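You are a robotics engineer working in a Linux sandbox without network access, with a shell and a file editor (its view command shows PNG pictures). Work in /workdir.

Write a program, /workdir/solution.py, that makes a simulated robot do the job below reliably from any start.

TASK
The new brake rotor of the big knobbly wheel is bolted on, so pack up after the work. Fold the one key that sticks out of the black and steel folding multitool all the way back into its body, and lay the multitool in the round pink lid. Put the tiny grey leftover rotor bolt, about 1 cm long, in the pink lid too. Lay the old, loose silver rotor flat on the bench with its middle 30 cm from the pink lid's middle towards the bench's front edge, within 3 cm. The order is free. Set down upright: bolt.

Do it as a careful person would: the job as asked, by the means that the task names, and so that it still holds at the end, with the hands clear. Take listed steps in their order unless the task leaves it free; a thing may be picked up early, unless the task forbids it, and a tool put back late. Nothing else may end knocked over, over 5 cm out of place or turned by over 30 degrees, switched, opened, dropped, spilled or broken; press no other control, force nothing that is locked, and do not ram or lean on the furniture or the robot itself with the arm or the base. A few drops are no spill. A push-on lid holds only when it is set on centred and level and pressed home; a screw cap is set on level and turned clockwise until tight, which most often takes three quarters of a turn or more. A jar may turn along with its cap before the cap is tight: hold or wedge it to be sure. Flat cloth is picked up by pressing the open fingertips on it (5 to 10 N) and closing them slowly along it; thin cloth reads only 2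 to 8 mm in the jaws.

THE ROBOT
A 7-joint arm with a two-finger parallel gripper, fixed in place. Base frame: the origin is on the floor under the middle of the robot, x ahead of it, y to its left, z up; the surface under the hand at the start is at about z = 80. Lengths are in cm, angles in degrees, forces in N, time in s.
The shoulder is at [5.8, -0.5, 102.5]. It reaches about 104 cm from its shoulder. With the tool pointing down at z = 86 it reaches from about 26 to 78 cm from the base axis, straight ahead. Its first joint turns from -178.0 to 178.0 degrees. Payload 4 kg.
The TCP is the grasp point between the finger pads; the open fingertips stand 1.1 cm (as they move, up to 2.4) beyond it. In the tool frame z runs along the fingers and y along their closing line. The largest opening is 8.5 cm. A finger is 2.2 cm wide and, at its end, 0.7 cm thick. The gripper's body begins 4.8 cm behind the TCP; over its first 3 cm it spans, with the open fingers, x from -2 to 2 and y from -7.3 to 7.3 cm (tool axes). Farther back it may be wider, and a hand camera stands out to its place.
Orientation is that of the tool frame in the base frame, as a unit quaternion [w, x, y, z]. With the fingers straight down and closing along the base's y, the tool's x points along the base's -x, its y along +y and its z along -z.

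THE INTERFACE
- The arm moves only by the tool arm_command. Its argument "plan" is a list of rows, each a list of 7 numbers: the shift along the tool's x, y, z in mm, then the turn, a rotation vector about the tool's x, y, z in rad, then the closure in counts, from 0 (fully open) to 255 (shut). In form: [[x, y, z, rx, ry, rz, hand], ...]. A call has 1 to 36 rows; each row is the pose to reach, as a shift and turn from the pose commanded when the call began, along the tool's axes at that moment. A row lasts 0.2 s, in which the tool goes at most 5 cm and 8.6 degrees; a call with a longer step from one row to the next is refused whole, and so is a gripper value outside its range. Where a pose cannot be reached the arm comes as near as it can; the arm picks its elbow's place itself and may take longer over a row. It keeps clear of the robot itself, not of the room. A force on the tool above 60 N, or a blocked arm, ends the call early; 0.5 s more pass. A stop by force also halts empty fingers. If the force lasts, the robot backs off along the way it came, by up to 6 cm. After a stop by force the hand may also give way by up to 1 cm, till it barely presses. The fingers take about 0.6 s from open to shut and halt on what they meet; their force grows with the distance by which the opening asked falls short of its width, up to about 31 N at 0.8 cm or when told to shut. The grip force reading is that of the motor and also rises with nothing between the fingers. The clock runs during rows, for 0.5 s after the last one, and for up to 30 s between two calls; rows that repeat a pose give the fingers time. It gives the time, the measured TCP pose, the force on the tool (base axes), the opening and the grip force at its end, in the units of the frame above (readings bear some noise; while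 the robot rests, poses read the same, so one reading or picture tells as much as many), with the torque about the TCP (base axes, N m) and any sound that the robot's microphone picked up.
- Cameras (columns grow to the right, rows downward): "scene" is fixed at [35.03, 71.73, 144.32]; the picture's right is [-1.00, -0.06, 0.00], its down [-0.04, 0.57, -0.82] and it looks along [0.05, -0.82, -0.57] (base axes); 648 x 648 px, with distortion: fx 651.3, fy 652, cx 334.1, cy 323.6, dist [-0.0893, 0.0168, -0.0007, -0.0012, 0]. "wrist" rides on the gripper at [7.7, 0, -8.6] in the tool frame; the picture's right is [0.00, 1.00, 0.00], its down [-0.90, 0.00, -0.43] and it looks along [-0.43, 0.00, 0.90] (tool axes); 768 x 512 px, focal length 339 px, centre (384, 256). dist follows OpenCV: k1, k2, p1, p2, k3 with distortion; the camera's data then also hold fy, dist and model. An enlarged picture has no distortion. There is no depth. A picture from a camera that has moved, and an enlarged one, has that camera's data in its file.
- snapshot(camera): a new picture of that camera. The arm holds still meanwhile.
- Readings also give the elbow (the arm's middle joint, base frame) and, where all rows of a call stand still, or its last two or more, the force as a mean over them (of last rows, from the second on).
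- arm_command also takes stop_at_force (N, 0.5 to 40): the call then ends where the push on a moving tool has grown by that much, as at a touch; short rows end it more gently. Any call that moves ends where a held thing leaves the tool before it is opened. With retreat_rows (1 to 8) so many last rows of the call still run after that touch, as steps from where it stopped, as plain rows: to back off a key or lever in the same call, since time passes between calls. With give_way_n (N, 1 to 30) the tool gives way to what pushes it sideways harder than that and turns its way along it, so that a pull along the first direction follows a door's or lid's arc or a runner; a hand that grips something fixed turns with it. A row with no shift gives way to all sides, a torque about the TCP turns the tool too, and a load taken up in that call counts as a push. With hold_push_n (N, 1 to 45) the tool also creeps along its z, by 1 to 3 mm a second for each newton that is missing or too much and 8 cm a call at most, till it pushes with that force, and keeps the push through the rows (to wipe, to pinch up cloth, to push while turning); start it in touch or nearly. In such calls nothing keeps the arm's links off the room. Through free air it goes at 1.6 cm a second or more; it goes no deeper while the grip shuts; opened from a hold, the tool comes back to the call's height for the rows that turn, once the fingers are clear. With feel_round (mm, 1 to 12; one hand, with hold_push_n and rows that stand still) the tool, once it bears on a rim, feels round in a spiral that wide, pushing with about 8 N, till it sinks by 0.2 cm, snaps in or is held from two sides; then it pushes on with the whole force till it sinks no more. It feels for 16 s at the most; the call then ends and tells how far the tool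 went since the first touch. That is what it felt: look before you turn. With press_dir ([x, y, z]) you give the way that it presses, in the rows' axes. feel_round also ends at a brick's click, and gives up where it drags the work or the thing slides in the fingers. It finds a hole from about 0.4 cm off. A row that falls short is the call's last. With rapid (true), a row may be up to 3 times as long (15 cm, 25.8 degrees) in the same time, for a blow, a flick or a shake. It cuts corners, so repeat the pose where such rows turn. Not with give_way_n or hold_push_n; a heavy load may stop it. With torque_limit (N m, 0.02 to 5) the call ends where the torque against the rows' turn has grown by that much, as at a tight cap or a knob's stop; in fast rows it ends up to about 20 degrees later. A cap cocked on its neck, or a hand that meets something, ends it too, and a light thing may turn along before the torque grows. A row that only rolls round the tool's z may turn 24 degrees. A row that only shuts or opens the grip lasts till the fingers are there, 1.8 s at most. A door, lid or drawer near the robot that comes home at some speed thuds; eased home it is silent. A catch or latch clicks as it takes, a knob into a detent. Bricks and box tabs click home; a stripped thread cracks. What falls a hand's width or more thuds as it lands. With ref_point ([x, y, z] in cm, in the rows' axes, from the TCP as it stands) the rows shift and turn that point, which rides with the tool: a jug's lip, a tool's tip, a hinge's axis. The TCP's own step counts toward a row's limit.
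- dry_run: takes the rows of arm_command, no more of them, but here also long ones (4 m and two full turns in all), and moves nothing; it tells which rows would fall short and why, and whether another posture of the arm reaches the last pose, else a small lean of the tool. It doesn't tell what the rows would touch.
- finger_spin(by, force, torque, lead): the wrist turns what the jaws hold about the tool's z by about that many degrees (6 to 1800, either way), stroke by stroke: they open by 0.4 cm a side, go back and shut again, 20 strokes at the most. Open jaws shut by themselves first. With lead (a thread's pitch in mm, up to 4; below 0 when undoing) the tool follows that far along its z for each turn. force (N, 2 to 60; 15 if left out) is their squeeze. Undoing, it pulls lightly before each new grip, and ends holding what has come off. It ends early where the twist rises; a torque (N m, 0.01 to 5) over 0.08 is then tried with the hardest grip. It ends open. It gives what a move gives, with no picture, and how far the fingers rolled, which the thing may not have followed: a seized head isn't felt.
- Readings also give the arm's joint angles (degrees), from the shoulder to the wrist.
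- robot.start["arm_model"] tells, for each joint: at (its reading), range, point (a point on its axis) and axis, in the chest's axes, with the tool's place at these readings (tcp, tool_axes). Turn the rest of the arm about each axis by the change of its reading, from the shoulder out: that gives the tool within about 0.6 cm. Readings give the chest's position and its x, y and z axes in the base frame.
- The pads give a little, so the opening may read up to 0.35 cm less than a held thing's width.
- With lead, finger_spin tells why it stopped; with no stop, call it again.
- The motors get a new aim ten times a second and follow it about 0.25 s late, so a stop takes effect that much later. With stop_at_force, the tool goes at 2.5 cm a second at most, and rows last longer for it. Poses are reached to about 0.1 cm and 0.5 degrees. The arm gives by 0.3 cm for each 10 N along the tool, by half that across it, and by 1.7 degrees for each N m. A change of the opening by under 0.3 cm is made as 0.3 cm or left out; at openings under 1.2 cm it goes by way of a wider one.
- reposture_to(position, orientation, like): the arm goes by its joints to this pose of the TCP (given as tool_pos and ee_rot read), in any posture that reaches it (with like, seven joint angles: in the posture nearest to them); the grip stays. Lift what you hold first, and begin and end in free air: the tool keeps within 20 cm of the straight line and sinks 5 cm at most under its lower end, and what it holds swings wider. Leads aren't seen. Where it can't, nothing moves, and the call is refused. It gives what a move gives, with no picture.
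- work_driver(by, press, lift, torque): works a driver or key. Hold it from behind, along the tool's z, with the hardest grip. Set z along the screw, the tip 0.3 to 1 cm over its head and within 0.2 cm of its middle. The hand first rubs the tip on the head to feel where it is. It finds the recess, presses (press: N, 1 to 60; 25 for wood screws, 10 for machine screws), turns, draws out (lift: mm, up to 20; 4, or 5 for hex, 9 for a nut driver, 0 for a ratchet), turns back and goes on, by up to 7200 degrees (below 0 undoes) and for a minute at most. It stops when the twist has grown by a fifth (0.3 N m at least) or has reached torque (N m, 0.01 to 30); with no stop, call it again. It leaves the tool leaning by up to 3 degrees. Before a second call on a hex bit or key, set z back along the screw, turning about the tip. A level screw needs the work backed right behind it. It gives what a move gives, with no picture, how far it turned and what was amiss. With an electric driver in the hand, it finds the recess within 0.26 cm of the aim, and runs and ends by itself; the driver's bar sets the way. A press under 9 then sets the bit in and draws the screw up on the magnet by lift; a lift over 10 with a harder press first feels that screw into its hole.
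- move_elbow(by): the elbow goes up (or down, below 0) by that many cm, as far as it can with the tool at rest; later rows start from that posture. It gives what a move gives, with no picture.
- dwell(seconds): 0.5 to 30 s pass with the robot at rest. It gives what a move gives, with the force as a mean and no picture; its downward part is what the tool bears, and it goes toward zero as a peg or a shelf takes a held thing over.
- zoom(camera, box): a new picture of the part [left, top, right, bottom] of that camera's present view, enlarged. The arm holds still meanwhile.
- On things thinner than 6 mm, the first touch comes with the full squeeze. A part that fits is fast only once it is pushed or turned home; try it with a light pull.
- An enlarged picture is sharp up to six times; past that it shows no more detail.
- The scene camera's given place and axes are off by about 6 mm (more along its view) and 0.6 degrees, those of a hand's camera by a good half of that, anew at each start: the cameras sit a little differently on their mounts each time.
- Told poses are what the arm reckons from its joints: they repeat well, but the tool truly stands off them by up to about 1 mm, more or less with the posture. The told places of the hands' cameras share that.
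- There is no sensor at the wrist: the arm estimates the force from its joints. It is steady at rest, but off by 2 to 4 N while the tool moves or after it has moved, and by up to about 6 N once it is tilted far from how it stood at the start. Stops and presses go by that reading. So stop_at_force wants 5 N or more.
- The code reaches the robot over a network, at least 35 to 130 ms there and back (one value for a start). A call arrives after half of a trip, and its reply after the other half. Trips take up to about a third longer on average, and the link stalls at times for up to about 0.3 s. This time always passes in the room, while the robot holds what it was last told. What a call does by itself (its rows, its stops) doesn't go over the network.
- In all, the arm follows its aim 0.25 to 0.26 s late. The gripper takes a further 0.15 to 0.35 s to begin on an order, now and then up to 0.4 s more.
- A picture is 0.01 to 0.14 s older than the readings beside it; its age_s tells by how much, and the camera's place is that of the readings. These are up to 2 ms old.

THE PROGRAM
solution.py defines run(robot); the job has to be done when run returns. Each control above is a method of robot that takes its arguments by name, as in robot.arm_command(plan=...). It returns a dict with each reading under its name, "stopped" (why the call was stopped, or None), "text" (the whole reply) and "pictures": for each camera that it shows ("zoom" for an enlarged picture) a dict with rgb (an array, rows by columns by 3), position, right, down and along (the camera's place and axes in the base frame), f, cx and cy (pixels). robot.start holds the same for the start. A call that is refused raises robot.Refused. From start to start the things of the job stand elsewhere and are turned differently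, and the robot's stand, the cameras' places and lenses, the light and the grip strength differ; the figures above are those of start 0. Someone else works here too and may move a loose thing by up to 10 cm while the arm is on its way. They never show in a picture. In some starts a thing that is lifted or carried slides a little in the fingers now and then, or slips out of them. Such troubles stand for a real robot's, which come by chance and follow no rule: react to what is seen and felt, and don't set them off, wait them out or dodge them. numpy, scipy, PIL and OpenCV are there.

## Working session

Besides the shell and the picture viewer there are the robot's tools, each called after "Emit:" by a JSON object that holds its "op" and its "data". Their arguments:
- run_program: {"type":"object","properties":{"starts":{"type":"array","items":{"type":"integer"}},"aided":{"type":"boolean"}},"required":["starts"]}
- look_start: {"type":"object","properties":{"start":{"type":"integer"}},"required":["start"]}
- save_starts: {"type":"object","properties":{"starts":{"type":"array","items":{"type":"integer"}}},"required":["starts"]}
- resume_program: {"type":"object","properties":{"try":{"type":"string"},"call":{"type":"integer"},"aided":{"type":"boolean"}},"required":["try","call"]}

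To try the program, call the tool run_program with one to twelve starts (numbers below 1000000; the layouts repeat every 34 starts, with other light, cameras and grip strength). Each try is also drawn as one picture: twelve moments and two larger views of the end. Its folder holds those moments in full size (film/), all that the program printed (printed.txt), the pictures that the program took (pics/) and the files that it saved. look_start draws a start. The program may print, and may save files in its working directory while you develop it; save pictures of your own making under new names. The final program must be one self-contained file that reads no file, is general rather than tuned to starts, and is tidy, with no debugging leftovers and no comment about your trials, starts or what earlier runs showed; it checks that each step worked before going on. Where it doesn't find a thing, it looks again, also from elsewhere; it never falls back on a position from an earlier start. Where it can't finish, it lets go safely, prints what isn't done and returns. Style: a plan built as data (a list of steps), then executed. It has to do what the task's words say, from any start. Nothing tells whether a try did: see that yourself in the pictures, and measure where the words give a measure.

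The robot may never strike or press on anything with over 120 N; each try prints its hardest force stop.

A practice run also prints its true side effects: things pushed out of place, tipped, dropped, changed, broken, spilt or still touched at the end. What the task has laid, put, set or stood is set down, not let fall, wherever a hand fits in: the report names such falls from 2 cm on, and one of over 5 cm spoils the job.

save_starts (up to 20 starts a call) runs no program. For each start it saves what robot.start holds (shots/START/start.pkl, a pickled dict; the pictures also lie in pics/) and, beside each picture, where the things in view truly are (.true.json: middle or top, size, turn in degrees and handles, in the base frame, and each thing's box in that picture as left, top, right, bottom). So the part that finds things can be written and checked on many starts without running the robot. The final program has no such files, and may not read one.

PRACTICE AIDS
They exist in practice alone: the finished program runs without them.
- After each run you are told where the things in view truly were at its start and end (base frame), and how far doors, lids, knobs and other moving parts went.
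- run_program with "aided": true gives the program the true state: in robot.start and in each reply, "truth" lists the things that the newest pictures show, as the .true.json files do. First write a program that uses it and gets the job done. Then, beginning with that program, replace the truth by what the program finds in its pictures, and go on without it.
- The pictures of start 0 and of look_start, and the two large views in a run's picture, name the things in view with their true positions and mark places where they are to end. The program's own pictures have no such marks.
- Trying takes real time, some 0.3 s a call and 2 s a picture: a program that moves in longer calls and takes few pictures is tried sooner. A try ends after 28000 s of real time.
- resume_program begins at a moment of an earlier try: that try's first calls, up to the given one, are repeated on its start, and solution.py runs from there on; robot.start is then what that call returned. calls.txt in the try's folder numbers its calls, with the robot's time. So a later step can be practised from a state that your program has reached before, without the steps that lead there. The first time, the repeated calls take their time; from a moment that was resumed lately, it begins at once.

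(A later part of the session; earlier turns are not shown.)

```bash
cd /workdir; cat dev/p3_find.py
```

```text
# ---------------------------------------------------------------- finding things

# A thing shows as a ring of its mark (inside) with a ring free of it (outside), by at least some contrast.
Thing = namedtuple("Thing", "name mark height inside outside contrast distance")
LID = Thing("lid", pinkness, LID_RIM, (0, 9.0), (11.0, 13.0), 0.5, 32)
MULTITOOL = Thing("multitool", greyness, 1.0, (0, 2.2), (4.6, 6.0), 0.25, 21)
BOLT = Thing("bolt", greyness, 0.7, (0, 0.45), (0.9, 1.4), 0.2, 20)
ROTOR = Thing("rotor", greyness, ROTOR_THICKNESS, (6.4, 7.8), (8.4, 9.6), 0.25, 28)

# The heading is that of the multitool's nose or of a lying bolt's head.
Sighting = namedtuple("Sighting", "place heading key_out lying", defaults=(0.0, False, False))


def fit_front_edge(views, middle):
    """The direction into the bench and the distance of its front edge from the base axis."""
    points = grid(middle, 60, 0.4)
    places = np.vstack([points[view.shows(points)] for view in views])
    wood = np.concatenate([0.5 - view.sample(greyness(view.rgb), points)[view.shows(points)] for view in views])
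    depths = np.arange(10, 60, 0.25)

    def steps(angle):
        profile = np.histogram(places @ way(angle), len(depths) - 1, depths[[0, -1]], weights=wood)[0]
        return np.convolve(profile, [1] * 6 + [-1] * 6, "same")

    angle = bearing(middle)
    for span, count in ((90, 91), (2, 21)):
        angle = max(angle + np.linspace(-span, span, count), key=lambda trial: steps(trial).max())
    return way(angle), depths[steps(angle).argmax()]


def ring_mean(marks, seen, ring):
    """The mean mark in a ring round each point, where most of the ring is seen."""
    share, total = (cv2.filter2D(layer, -1, ring / ring.sum(), borderType=cv2.BORDER_CONSTANT)
                    for layer in (seen, marks))
    return total / np.where(share > 0.5, share, np.nan)


def spot(thing, views, points, on_bench):
    """The points of a grid at which the views suggest the thing, the likeliest first."""
    step = points[0, 1, 0] - points[0, 0, 0]
    radii = np.linalg.norm(grid((0, 0), thing.outside[1], step)[..., :2], axis=2)
    best = np.full(on_bench.shape, -1.0)
    for view in views:
        seen = (view.shows(points) & on_bench).astype(np.float32)
        marks = seen * view.sample(thing.mark(view.rgb), points)
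        inside, outside = (ring_mean(marks, seen, (low <= radii) & (radii <= high))
                           for low, high in (thing.inside, thing.outside))
        best = np.fmax(best, np.where(inside - outside > thing.contrast, inside - 2 * outside, np.nan))
    peaks = (best == cv2.dilate(best, np.ones(radii.shape))) & (best > -1)
    if DEBUG: print('   spot',thing.name,[(p[:2].round(1).tolist(),round(float(b),2)) for p,b in list(zip(points[peaks][np.argsort(-best[peaks])],np.sort(best[peaks])[::-1]))[:3]])
    return [at_height(point, 0) for point in points[peaks][np.argsort(-best[peaks])]]


def measure_disc(view, thing, radius, near):
    """The middle of the lid or the rotor, if its round outline shows there."""
    disc = prism(rounded([0, 0], radius), 2, 0, thing.height)
    pose, quality = fit_outline(thing.mark(view.rgb), lambda pose: [view.project(disc + at_height(pose, 0))],
                                [near[:2]], [0.5, 0.5], (4, 1.5))
    if DEBUG: print('   disc',thing.name,pose.round(2),round(quality,2))
    return Sighting(at_height(pose, 0)) if quality > 0.4 else None


def on_multitool(sighting, local):
    """Points given towards the multitool's nose, to its left and up, in the base frame."""
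    return sighting.place + local @ turn_about(UP, sighting.heading).T


def on_key(angle, radius):
    """The point so far along the key, which is open by this angle, in the multitool's frame."""
    return PIVOT + radius * turn_about(way(90), angle) @ way(180)


def tool_body(radius, width):
    return prism(rounded([(-PIVOT[0], PIVOT[2]), (PIVOT[0], PIVOT[2])], radius), 1, -width / 2, width / 2)


def turned_round(tool):
    return tool._replace(heading=tool.heading + 180)


def measure_multitool(view, near, nose):
    """The body's pose, if it shows there; its nose is as expected unless an empty slot tells otherwise."""
    grey = greyness(view.rgb)
    body = tool_body(0.55, TOOL_WIDTH)

    def posed(pose):
        return Sighting(np.append(pose[:2], near[2]), pose[2])

    guesses = [(*(near + shift * way(angle))[:2], angle) for angle in range(0, 180, 15) for shift in (-1, 0, 1)]
    pose, quality = fit_outline(grey, lambda pose: [view.project(on_multitool(posed(pose), body))],
                                guesses, [0.4, 0.4, 8], (5, 2.5, 1.2))
    slot = np.array([[on_key(0, radius) for radius in np.linspace(1.5, 4.5, 20)]])
    tool = posed([*pose[:2], wrap(pose[2], nose - 90, 180)])
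    own, opposite = (view.sample(grey, on_multitool(end, slot)).mean() for end in (tool, turned_round(tool)))
    if DEBUG: print('   tool',pose.round(2),round(quality,2),np.round([own,opposite],2))
    if quality < 0.22:
        return None
    if opposite < 0.6 * own:
        return turned_round(tool)._replace(key_out=True)
    return tool._replace(key_out=own < 0.6 * opposite)


def measure_key(view, tool):
    """The multitool and how far its key is open, from the side; 0 if no key stands clear of the body."""
    grey = greyness(view.rgb)
    body = view.project(on_multitool(tool, tool_body(0.9, TOOL_WIDTH + 0.5)))
    grey = blur(cv2.fillConvexPoly(grey, cv2.convexHull(body.astype(np.int32)), 0), 1.0)
    ball = rounded([0, 0], view.f * KEY_WIDTH / 2 / np.linalg.norm(tool.place - view.position))

    def quality(trial):
        ends = np.array([on_key(trial[1], radius) for radius in (2.0, KEY_LENGTH)])
        return outline_step(grey, (view.project(on_multitool(trial[0], ends))[:, None] + ball).reshape(-1, 2), 2.5)

    best = max(product([tool] if tool.key_out else [tool, turned_round(tool)], range(30, 181)), key=quality)
    if DEBUG: print('   key',best[1],round(quality(best),2),best[0] is tool)
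    return best if tool.key_out or quality(best) > 0.12 else (tool, 0)


def measure_standing_bolt(view, near):
    """The bolt in an enlarged view, if a dark recess shows in a grey head and a shank under it."""
    top = grid(near, 1.2, 0.01, near[2] - BENCH_Z + BOLT_HEIGHT)
    light = view.sample(np.log(sum(channels(view.rgb))), top)
    recess = np.pad((blur(light, 20) - blur(light, 10))[50:-50, 50:-50], 50)
    place = top.reshape(-1, 3)[recess.argmax()] - BOLT_HEIGHT * UP
    front = way(bearing(view.position - place))
    head = place + np.insert(rounded([0, 0], 0.28), 2, BOLT_HEIGHT, axis=1)
    foot = place + 0.2 * front + np.insert(rounded([0, 0], 0.06), 2, 0.15, axis=1)
    head_grey, foot_grey = view.sample(greyness(view.rgb), np.array([head, foot])).mean(axis=1)
    if DEBUG: print('   standing',place.round(2),np.round([recess.max(),head_grey,foot_grey],2))
    if recess.max() > 0.3 and head_grey > 0.45 and foot_grey > 0.35:
        return Sighting(place)


def measure_lying_bolt(view, near):
    """The bolt in an enlarged view, if the outline of its head and shank shows on its side."""
    head = np.vstack([prism(rounded([0, 0], radius), 2, 0.75, top) for radius, top in ((0.45, 0.9), (0.33, 1.1))])
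    shank = prism(rounded([0, 0], 0.25), 2, 0.0, 0.75)

    def outline(pose):
        axes = turn_about(UP, pose[2]) @ turn_about(way(90), LYING_TILT)
        middle = np.append(pose[:2], near[2] + HEAD_WIDTH / 2)
        return [view.project(middle + (part - HEAD_HEIGHT * UP) @ axes.T) for part in (head, shank)]

    guesses = [(*(near + 0.25 * way(angle))[:2], angle) for angle in range(0, 360, 20)]
    pose, quality = fit_outline(greyness(view.rgb), outline, guesses, [0.2, 0.2, 15], (12, 6, 3))
    if DEBUG: print('   lying',pose.round(2),round(quality,2))
    if quality > 0.2:
        return Sighting(np.append(pose[:2], near[2]), pose[2], lying=True)
```

```bash
cd /workdir; cat dev/p4_job.py; cat dev/build.sh dev/show.sh; cat dev/dbg.py
```

```text
# ---------------------------------------------------------------- the job

class Job:
    """What is known of the bench, and the looks and moves that the plan is made of."""

    def __init__(self, robot):
        self.robot = robot
        self.arm = Arm(robot)
        self.mount = np.zeros(4)
        self.inward = self.edge = None
        self.likely = {}
        self.last_seen = {}
        self.key_pressed = False

    # ---- looking

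    def snapshot(self):
        return self.robot.snapshot(camera="wrist")["pictures"]["wrist"]

    def enlarge(self, view, point):
        """A sixfold enlargement of the present view round a point."""
        half = view.size / 12
        middle = np.clip(view.project(point), half, view.size - half)
        box = [int(edge) for edge in (*(middle - half), *(middle + half))]
        return View(self.robot.zoom(camera="wrist", box=box)["pictures"]["zoom"], self.mount)

    def depth(self, points):
        """How far behind the bench's front edge the points lie."""
        return points @ self.inward - self.edge

    def in_lid(self, place):
        return LID in self.last_seen and gap(place, self.last_seen[LID]) < LID_RADIUS

    def on_ground(self, place):
        return at_height(place, LID_FLOOR if self.in_lid(place) else 0)

    def look_round(self, shift=0):
        """Pictures the bench from above, for the camera's mount, the front edge and where things may be."""
        arm = self.arm
        arm.grip(FULL_OPEN)
        arm.stand_up()
        if self.inward is None:
            self.inward, _ = fit_front_edge([View(self.snapshot(), self.mount)], arm.pos)
        angles = bearing(self.inward) + shift + np.arange(-44, 40, 20)
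        pictures = []
        for angle in angles if arm.outward(arm.pos) < angles.mean() else angles[::-1]:
            arm.travel(at_height(arm.shoulder + 48 * way(angle), 33), angle - 90)
            pictures.append(self.snapshot())
        self.mount = fit_mount(pictures)
        views = [View(picture, self.mount) for picture in pictures]
        self.inward, self.edge = fit_front_edge(views, 50 * self.inward)
        for thing in (LID, MULTITOOL, BOLT, ROTOR):
            self.likely[thing] = self.leads(thing, views, (self.edge + 25) * self.inward, 65)

    def leads(self, thing, views, middle, half):
        """Where these views suggest the thing, in the part of the bench that is clear of the wheel."""
        points = grid(middle, half, min(0.3, thing.inside[1] / 4), thing.height)
        return [self.on_ground(place) for place in spot(thing, views, points, self.depth(points) > 0.5)
                if self.in_lid(place) or (self.depth(place) < 41 + 1.5 * thing.inside[1]
                                          and gap(place, self.arm.shoulder) < 73 + 1.5 * thing.inside[1])]

    def look_at(self, place, distance, lean, aside=0.0):
        """A view of a place from this far away, with the hand leaning so or as it has to; None if out of reach."""
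        arm = self.arm
        for twist, lean in product((0, -45, -90, -135), (lean, LEAN)):
            heading = arm.easy_heading(place) + twist
            axes = hand_axes(heading, lean)
            camera = place - distance * hand_axes(heading, lean + AIM_PITCH)[:, 2] + aside * axes[:, 1]
            if arm.reaches(camera - axes @ CAMERA_IN_TOOL, axes):
                arm.travel(camera - axes @ CAMERA_IN_TOOL, heading, lean)
                arm.grip(FULL_OPEN)
                return View(self.snapshot(), self.mount)
        return None

    def inspect(self, thing, place):
        """Measures the thing from close by, if it is at or near this place."""
        for _ in range(3):
            view = self.look_at(place + thing.height * UP, thing.distance, 0 if thing is MULTITOOL else LEAN)
            leads = view and self.leads(thing, [view], place, 12 + thing.outside[1])
            if not leads:
                return None
            near = min(leads[:3], key=lambda lead: gap(lead, place))
            if gap(near, place) < 2:
                break
            place = near
        if thing is BOLT:
            enlarged = self.enlarge(view, near + thing.height * UP)
            return measure_standing_bolt(enlarged, near) or measure_lying_bolt(enlarged, near)
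        if thing is MULTITOOL:
            return measure_multitool(view, near, self.arm.easy_heading(near) + 180)
        return measure_disc(view, thing, LID_RADIUS if thing is LID else ROTOR_RADIUS, near)

    def search(self, thing):
        """The places to try, in turn: the last known one, then those that ever new looks round suggest."""
        yield from [self.last_seen[thing]] if thing in self.last_seen else self.likely.get(thing, [])[:2]
        for shift in (0, -10, 7):
            self.look_round(shift)
            yield from self.likely[thing][:5]

    def find(self, thing):
        for place in self.search(thing):
            seen = self.inspect(thing, place)
            if seen:
                self.last_seen[thing] = seen.place
                return seen
        raise Lost(f"the {thing.name} is nowhere to be seen")

    # ---- handling

    def carry(self, thing, held_at, goal, heading):
        """Lifts what is held, brings the place it lay on to the goal, and sets it down by feel."""
        arm = self.arm
        lean = arm.lean
        pos = goal + turn_about(UP, heading - arm.heading) @ (arm.pos - held_at)
        arm.rise(CARRY, step=0.4)
        arm.travel(np.append(pos[:2], arm.pos[2]), heading, lean, step=2.5)
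        self.last_seen[thing] = goal
        arm.move(pos + 0.7 * UP, hand_axes(heading, lean), step=0.3, stop_at_force=9)
        arm.touch(arm.pos[2] - pos[2])
        arm.release(rows=8)
        arm.rise(1.5, step=0.3)
        arm.rise(7)

    def let_go(self):
        """Sets down whatever is held and takes the hand up and away from it."""
        arm = self.arm
        try:
            if arm.held is not None:
                arm.touch(min(CARRY, arm.pos[2] - BENCH_Z - tip_reach(arm.opening)))
        finally:
            arm.release(rows=4)
            arm.send(arm.line(at_height(arm.pos, max(12, arm.pos[2] - BENCH_Z)), arm.axes, 1.0))

    def clear_spot(self, near, apart_from):
        """A place near this one that is easy to reach, and well away from the edge and these things."""
        others = [(place, 11 + thing.inside[1]) for thing in apart_from
                  for place in ([self.last_seen[thing]] if thing in self.last_seen else self.likely[thing][:1])]
        spots = [at_height(self.arm.shoulder + radius * way(bearing(self.inward) + angle), 0)
                 for radius in (48, 51, 54) for angle in range(-21, 22, 3)]

        def cost(place):
            lacks = [14 - self.depth(place)] + [room - gap(place, other) for other, room in others]
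            return gap(place, near) + 50 * max(0, *lacks)

        return min(spots, key=cost)

    def in_the_lid(self, aside):
        """A place on the lid's floor, so far to the left of its middle as the arm sees it."""
        lid = self.last_seen[LID]
        return self.on_ground(lid + aside * way(self.arm.easy_heading(lid) + 90))

    # ---- the multitool

    def take_multitool(self, tool, lean):
        heading = self.arm.either_way(tool.place, tool.heading)
        corner = tool.place - HALF_PAD * np.cos(np.radians(lean)) * way(heading) + 0.2 * UP
        self.arm.reach_down(tcp_for_corner(corner, hand_axes(heading, lean), TOOL_WIDTH), heading, lean, 5.6)
        self.arm.take(3.5, 4.4, rows=3)

    def key_is_folded(self, tool):
        return self.key_pressed and not tool.key_out

    def fold_key(self, tool):
        """Does what is due next: lay the multitool handy, swing its key over, or press the key home."""
        self.key_pressed = False
        place = self.clear_spot(tool.place, (LID, BOLT, ROTOR))
        nose = self.arm.easy_heading(place) + 180
        angle = None
        if gap(place, tool.place) < 3 and abs(wrap(tool.heading - nose)) < 15:
            tool, angle = measure_key(self.look_at(on_multitool(tool, PIVOT), 20, 0, aside=12), tool)
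        if angle is None or abs(wrap(tool.heading - nose)) > 15:
            self.take_multitool(tool, 0)
            self.carry(MULTITOOL, tool.place, place, self.arm.heading + nose - tool.heading)
        elif angle > 68:
            self.swing_key(tool, angle)
        else:
            self.press_key(tool, angle)

    def swing_key(self, tool, angle):
        """Pinches the key and turns it about its hinge, while the bench bears the body."""
        arm = self.arm
        axes = hand_axes(tool.heading + 180, LEAN)
        hinge = on_multitool(tool, PIVOT)
        pos = on_multitool(tool, on_key(angle, KEY_LENGTH - 0.9)) - (tip_reach(KEY_WIDTH) - 1.0) * axes[:, 2]
        arm.reach_down(pos, tool.heading + 180, LEAN, 2.0)
        arm.take(0.15, 0.8)
        turns = [turn_about(axes[:, 1], share * min(2 * LEAN, angle - 50)) for share in np.linspace(0.1, 1, 10)]
        arm.follow([(hinge + 0.2 * UP + turn @ (pos - hinge), turn @ axes) for turn in turns])
        arm.release()
        arm.rise(5)

    def press_key(self, tool, angle):
        """Follows the key's tip down with shut fingers, and feels whether it ends level with the others."""
        arm = self.arm
        axes = hand_axes(tool.heading + 180)

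        def on_tip(opened):
            inset = np.array([0.7, -0.25, 0.0]) * max(0, 1 - opened / 56)
            return on_multitool(tool, on_key(opened, KEY_LENGTH) + inset) + (tip_reach(0) + KEY_WIDTH / 2) * UP

        arc = [on_tip(opened) for opened in np.linspace(max(angle, 56), 8, 16)]
        arm.reach_down(arc[0] + 0.5 * UP, tool.heading + 180, 0, 0, height=2.5)
        arm.follow([(pos, axes) for pos in arc], stop_at_force=20)
        self.key_pressed = abs(arm.touch(arm.pos[2] - on_tip(0)[2])) < 0.25
        arm.rise(6)

    def lies_in_lid(self, tool):
        return gap(tool.place, self.last_seen[LID]) < 4

    def lay_multitool_in_lid(self, tool):
        goal = self.in_the_lid(2.0)
        self.take_multitool(tool, LEAN)
        self.carry(MULTITOOL, tool.place, goal, self.arm.easy_heading(goal))

    # ---- the bolt

    def stands_in_lid(self, bolt):
        return not bolt.lying and gap(bolt.place, self.last_seen[LID]) < 5.5

    def stand_bolt_in_lid(self, bolt):
        arm = self.arm
        if bolt.lying:
            raise Lost("the bolt lies on its side")
        heading = arm.handy_heading(bolt.place)
        axes = hand_axes(heading, LEAN)
        corner = bolt.place + 0.95 * UP + axes @ [0.85, 0.0, 0.45]
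        arm.reach_down(tcp_for_corner(corner, axes, HEAD_WIDTH), heading, LEAN, 2.4)
        arm.take(0.7, 1.1, rows=8)
        goal = self.in_the_lid(-4.2)
        self.carry(BOLT, bolt.place, goal, arm.easy_heading(goal))

    # ---- the rotor

    def rotor_goal(self):
        return at_height(self.last_seen[LID] - ROTOR_FROM_LID * self.inward, 0)

    def lies_before_lid(self, rotor):
        return gap(rotor.place, self.rotor_goal()) < 1.5

    def lay_rotor(self, rotor):
        """Pinches the rotor between hub and rim with the pads' lowest corners, and carries it over."""
        arm = self.arm
        heading = arm.handy_heading(rotor.place)
        axes = hand_axes(heading, LEAN)
        side = -axes[:, 1] if axes[:, 1] @ self.inward > 0 else axes[:, 1]
        width = ROTOR_RADIUS - HUB_RADIUS
        corner = rotor.place + (HUB_RADIUS + width / 2) * side
        arm.reach_down(tcp_for_corner(corner + 0.6 * UP, axes, width + 1.1), heading, LEAN, width + 1.1)
        arm.touch(0.6)
        arm.rise(0.23)
        arm.grip(width + 0.3)
        arm.take(width - 0.6, width + 0.4)
        self.carry(ROTOR, rotor.place, self.rotor_goal(), arm.easy_heading(self.rotor_goal()))


# ---------------------------------------------------------------- the plan

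# A step looks at its things, the last of which it is about, and acts until its goal is seen to hold.
Step = namedtuple("Step", "goal things holds act tries")
PLAN = [
    Step("the key is folded into the multitool", [MULTITOOL], Job.key_is_folded, Job.fold_key, 10),
    Step("the multitool lies in the lid", [LID, MULTITOOL], Job.lies_in_lid, Job.lay_multitool_in_lid, 4),
    Step("the bolt stands in the lid", [LID, BOLT], Job.stands_in_lid, Job.stand_bolt_in_lid, 6),
    Step("the rotor lies 30 cm in front of the lid", [LID, ROTOR], Job.lies_before_lid, Job.lay_rotor, 5),
]


def carry_out(job, step):
    """Works on a step; returns whether its goal holds in the end."""
    for tries_left in range(step.tries, -1, -1):
        try:
            seen = [job.find(thing) for thing in step.things][-1]
            if step.holds(job, seen):
                return True
            if tries_left:
                step.act(job, seen)
        except (Trouble, job.robot.Refused) as trouble:
            print(f"Working on '{step.goal}': {trouble}.")
            job.let_go()
            if isinstance(trouble, Lost):
                break
    return False


def run(robot):
    job = Job(robot)
    for step in PLAN:
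        carry_out(job, step)
    # Once more from the top: later work, or someone else, may have undone a step.
    undone = [step.goal for step in PLAN if not carry_out(job, step)]
    job.arm.stand_up()
    print("Not done: " + "; ".join(undone) + "." if undone else "All done.")
#!/bin/bash
# build.sh dev [extra] | final
cd /workdir
if [ "$1" = final ]; then cat dev/p1_motion.py dev/p2_view.py dev/p3_find.py dev/p4_job.py | grep -v "if DEBUG" > solution.py
else cat dev/p1_motion.py dev/p2_view.py dev/p3_find.py dev/p4_job.py dev/dbg.py $2 > solution.py; fi
python3 -m py_compile solution.py && wc -l solution.py
#!/bin/bash
# short log of runs
for d in "$@"; do echo "== $d"; grep -v "^      #" $d/dbg.txt | grep -v "spot\|disc\|inspect.* lid " | cut -c1-150; done

# ---- dev wrapper
import json as _json, time as _time, traceback as _tb
_NAMES={'lid':'pink lid','multitool':'folding multitool','bolt':'spare bolt','rotor':'slotted brake rotor'}
_LOG=open('dbg.txt','w'); _print=print
def print(*a):
    _print(*a,file=_LOG); _LOG.flush()
    if not str(a[0]).startswith(' '): _print(*a)
DEBUG=True
class Spy:
    def __init__(s,robot):
        s._r=robot; s.start=robot.start; s.Refused=robot.Refused; s.log=[]; s.tag=''; s.T={}; s.t=0; s.n=0; s._upd(robot.start)
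    def _upd(s,r):
        for t in r.get('truth') or []: s.T[t['name']]=t
        s.t=r.get('time',s.t)
    def __getattr__(s,n):
        f=getattr(s._r,n)
        def g(**k):
            r=f(**k); s._upd(r); s.n+=1
            if n in('snapshot','zoom'):
                s.log.append(dict(kind=n,tag=s.tag,args=k,t=s.t,n=s.n,mount=list(map(float,_JOB[0].mount)),truth={n:t for n,t in s.T.items() if n in ('star key',*_NAMES.values())}))
                _json.dump(s.log,open('log.json','w'))
            elif 'tool_pos' in r:
                s.last=r
                print('      #%d t%.0f %s rows%d %s p%s F%s op%.2f gf%.0f %s'%(s.n,s.t,n[:3],len(k.get('plan',[])),k.get('stop_at_force',''),r['tool_pos'],r['wrist_force'],r['opening'],r['grasp_force'],(r['stopped'] or '')[:70]))
            return r
        return g
_JOB=[]
def _wrap(cls,name,after=None):
    f=getattr(cls,name)
    def g(self,*a,**k):
        R=self.robot; old=R.tag
        if cls is Job: R.tag=name+(':'+a[0].name if a and isinstance(a[0],Thing) else '')
        if name not in('inspect','touch','take'): print('  >',name,'#%d'%R.n)
        try: r=f(self,*a,**k)
        finally: R.tag=old
        if after: after(self,a,r)
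        return r
    setattr(cls,name,g); return g
def _insp(job,a,r):
    T=job.robot.T.get(_NAMES[a[0].name]); s=''
    if T and r:
        c=np.array(T.get('centre',T.get('top'))); e=r.place-c; s='err %s lat %.2f tilt %s'%(e[:2].round(2),e@job.arm.axes[:,1],T.get('tilt'))
        if a[0] is MULTITOOL: s+=' dyaw %.1f key %s'%(wrap(r.heading-T['yaw']),job.robot.T['star key']['now'])
    print('  inspect #%d'%job.robot.n,a[0].name,r and (r.place.round(2).tolist(),round(float(r.heading)),bool(r.key_out),r.lying),s)
_wrap(Job,'inspect',_insp)
_wrap(Job,'look_round',lambda j,a,r:print('  mount',j.mount.round(2),'inward %.1f edge %.1f'%(bearing(j.inward),j.edge)))
for _n in('swing_key','press_key','take_multitool','carry','let_go'): _wrap(Job,_n)
_wrap(Arm,'touch',lambda s,a,r:print('  touch %.2f'%r))
_wrap(Arm,'take',lambda s,a,r:print('  took %.2f gf %.0f'%(s.opening,s.squeeze)))
_init=Job.__init__
def _i(self,robot): _JOB.append(self); _init(self,robot)
Job.__init__=_i
_run=run
def run(robot):
    robot=Spy(robot)
    try: _run(robot)
    except Exception: print(_tb.format_exc())
    print('time %.0f calls %d'%(robot.t,robot.n))
```

```bash
cd /workdir; ls runs dev
```

```text
dev:
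base.py
build.sh
c1.py
dbg.py
e1.py
e2.py
e3.py
e4.py
e5.py
e6.py
e7.py
e8.py
e9.py
harness.py
mont.py
off.py
p1_motion.py
p2_view.py
p3_find.py
p4_job.py
show.sh
texcal.py
x1.py

runs:
003_start1
004_start9
005_start9
006_start9
007_start31
008_start16
009_start16
010_start16
011_start16
012_start11
012_start22
012_start33
012_start8
013_start11
014_start11
015_start11
015_start8
```

```bash
cd /workdir; ls runs/015_start8 runs/015_start8/pics | head -40; ls runs/015_start8/film
```

```text
runs/015_start8:
calls.txt
dbg.txt
film
film.png
log.json
pics
printed.txt
solution.py

runs/015_start8/pics:
000_scene.json
000_scene.png
000_wrist.json
000_wrist.png
004_wrist.json
004_wrist.png
006_wrist.json
006_wrist.png
008_wrist.json
008_wrist.png
011_wrist.json
011_wrist.png
013_wrist.json
013_wrist.png
015_wrist.json
015_wrist.png
018_wrist.json
018_wrist.png
020_wrist.json
020_wrist.png
042_wrist.json
042_wrist.png
068_wrist.json
068_wrist.png
085_wrist.json
085_wrist.png
108_wrist.json
108_wrist.png
128_wrist.json
00_0s.png
01_36s.png
02_75s.png
03_103s.png
04_130s.png
05_166s.png
06_235s.png
07_297s.png
08_370s.png
09_457s.png
10_635s.png
11_742s.png
```

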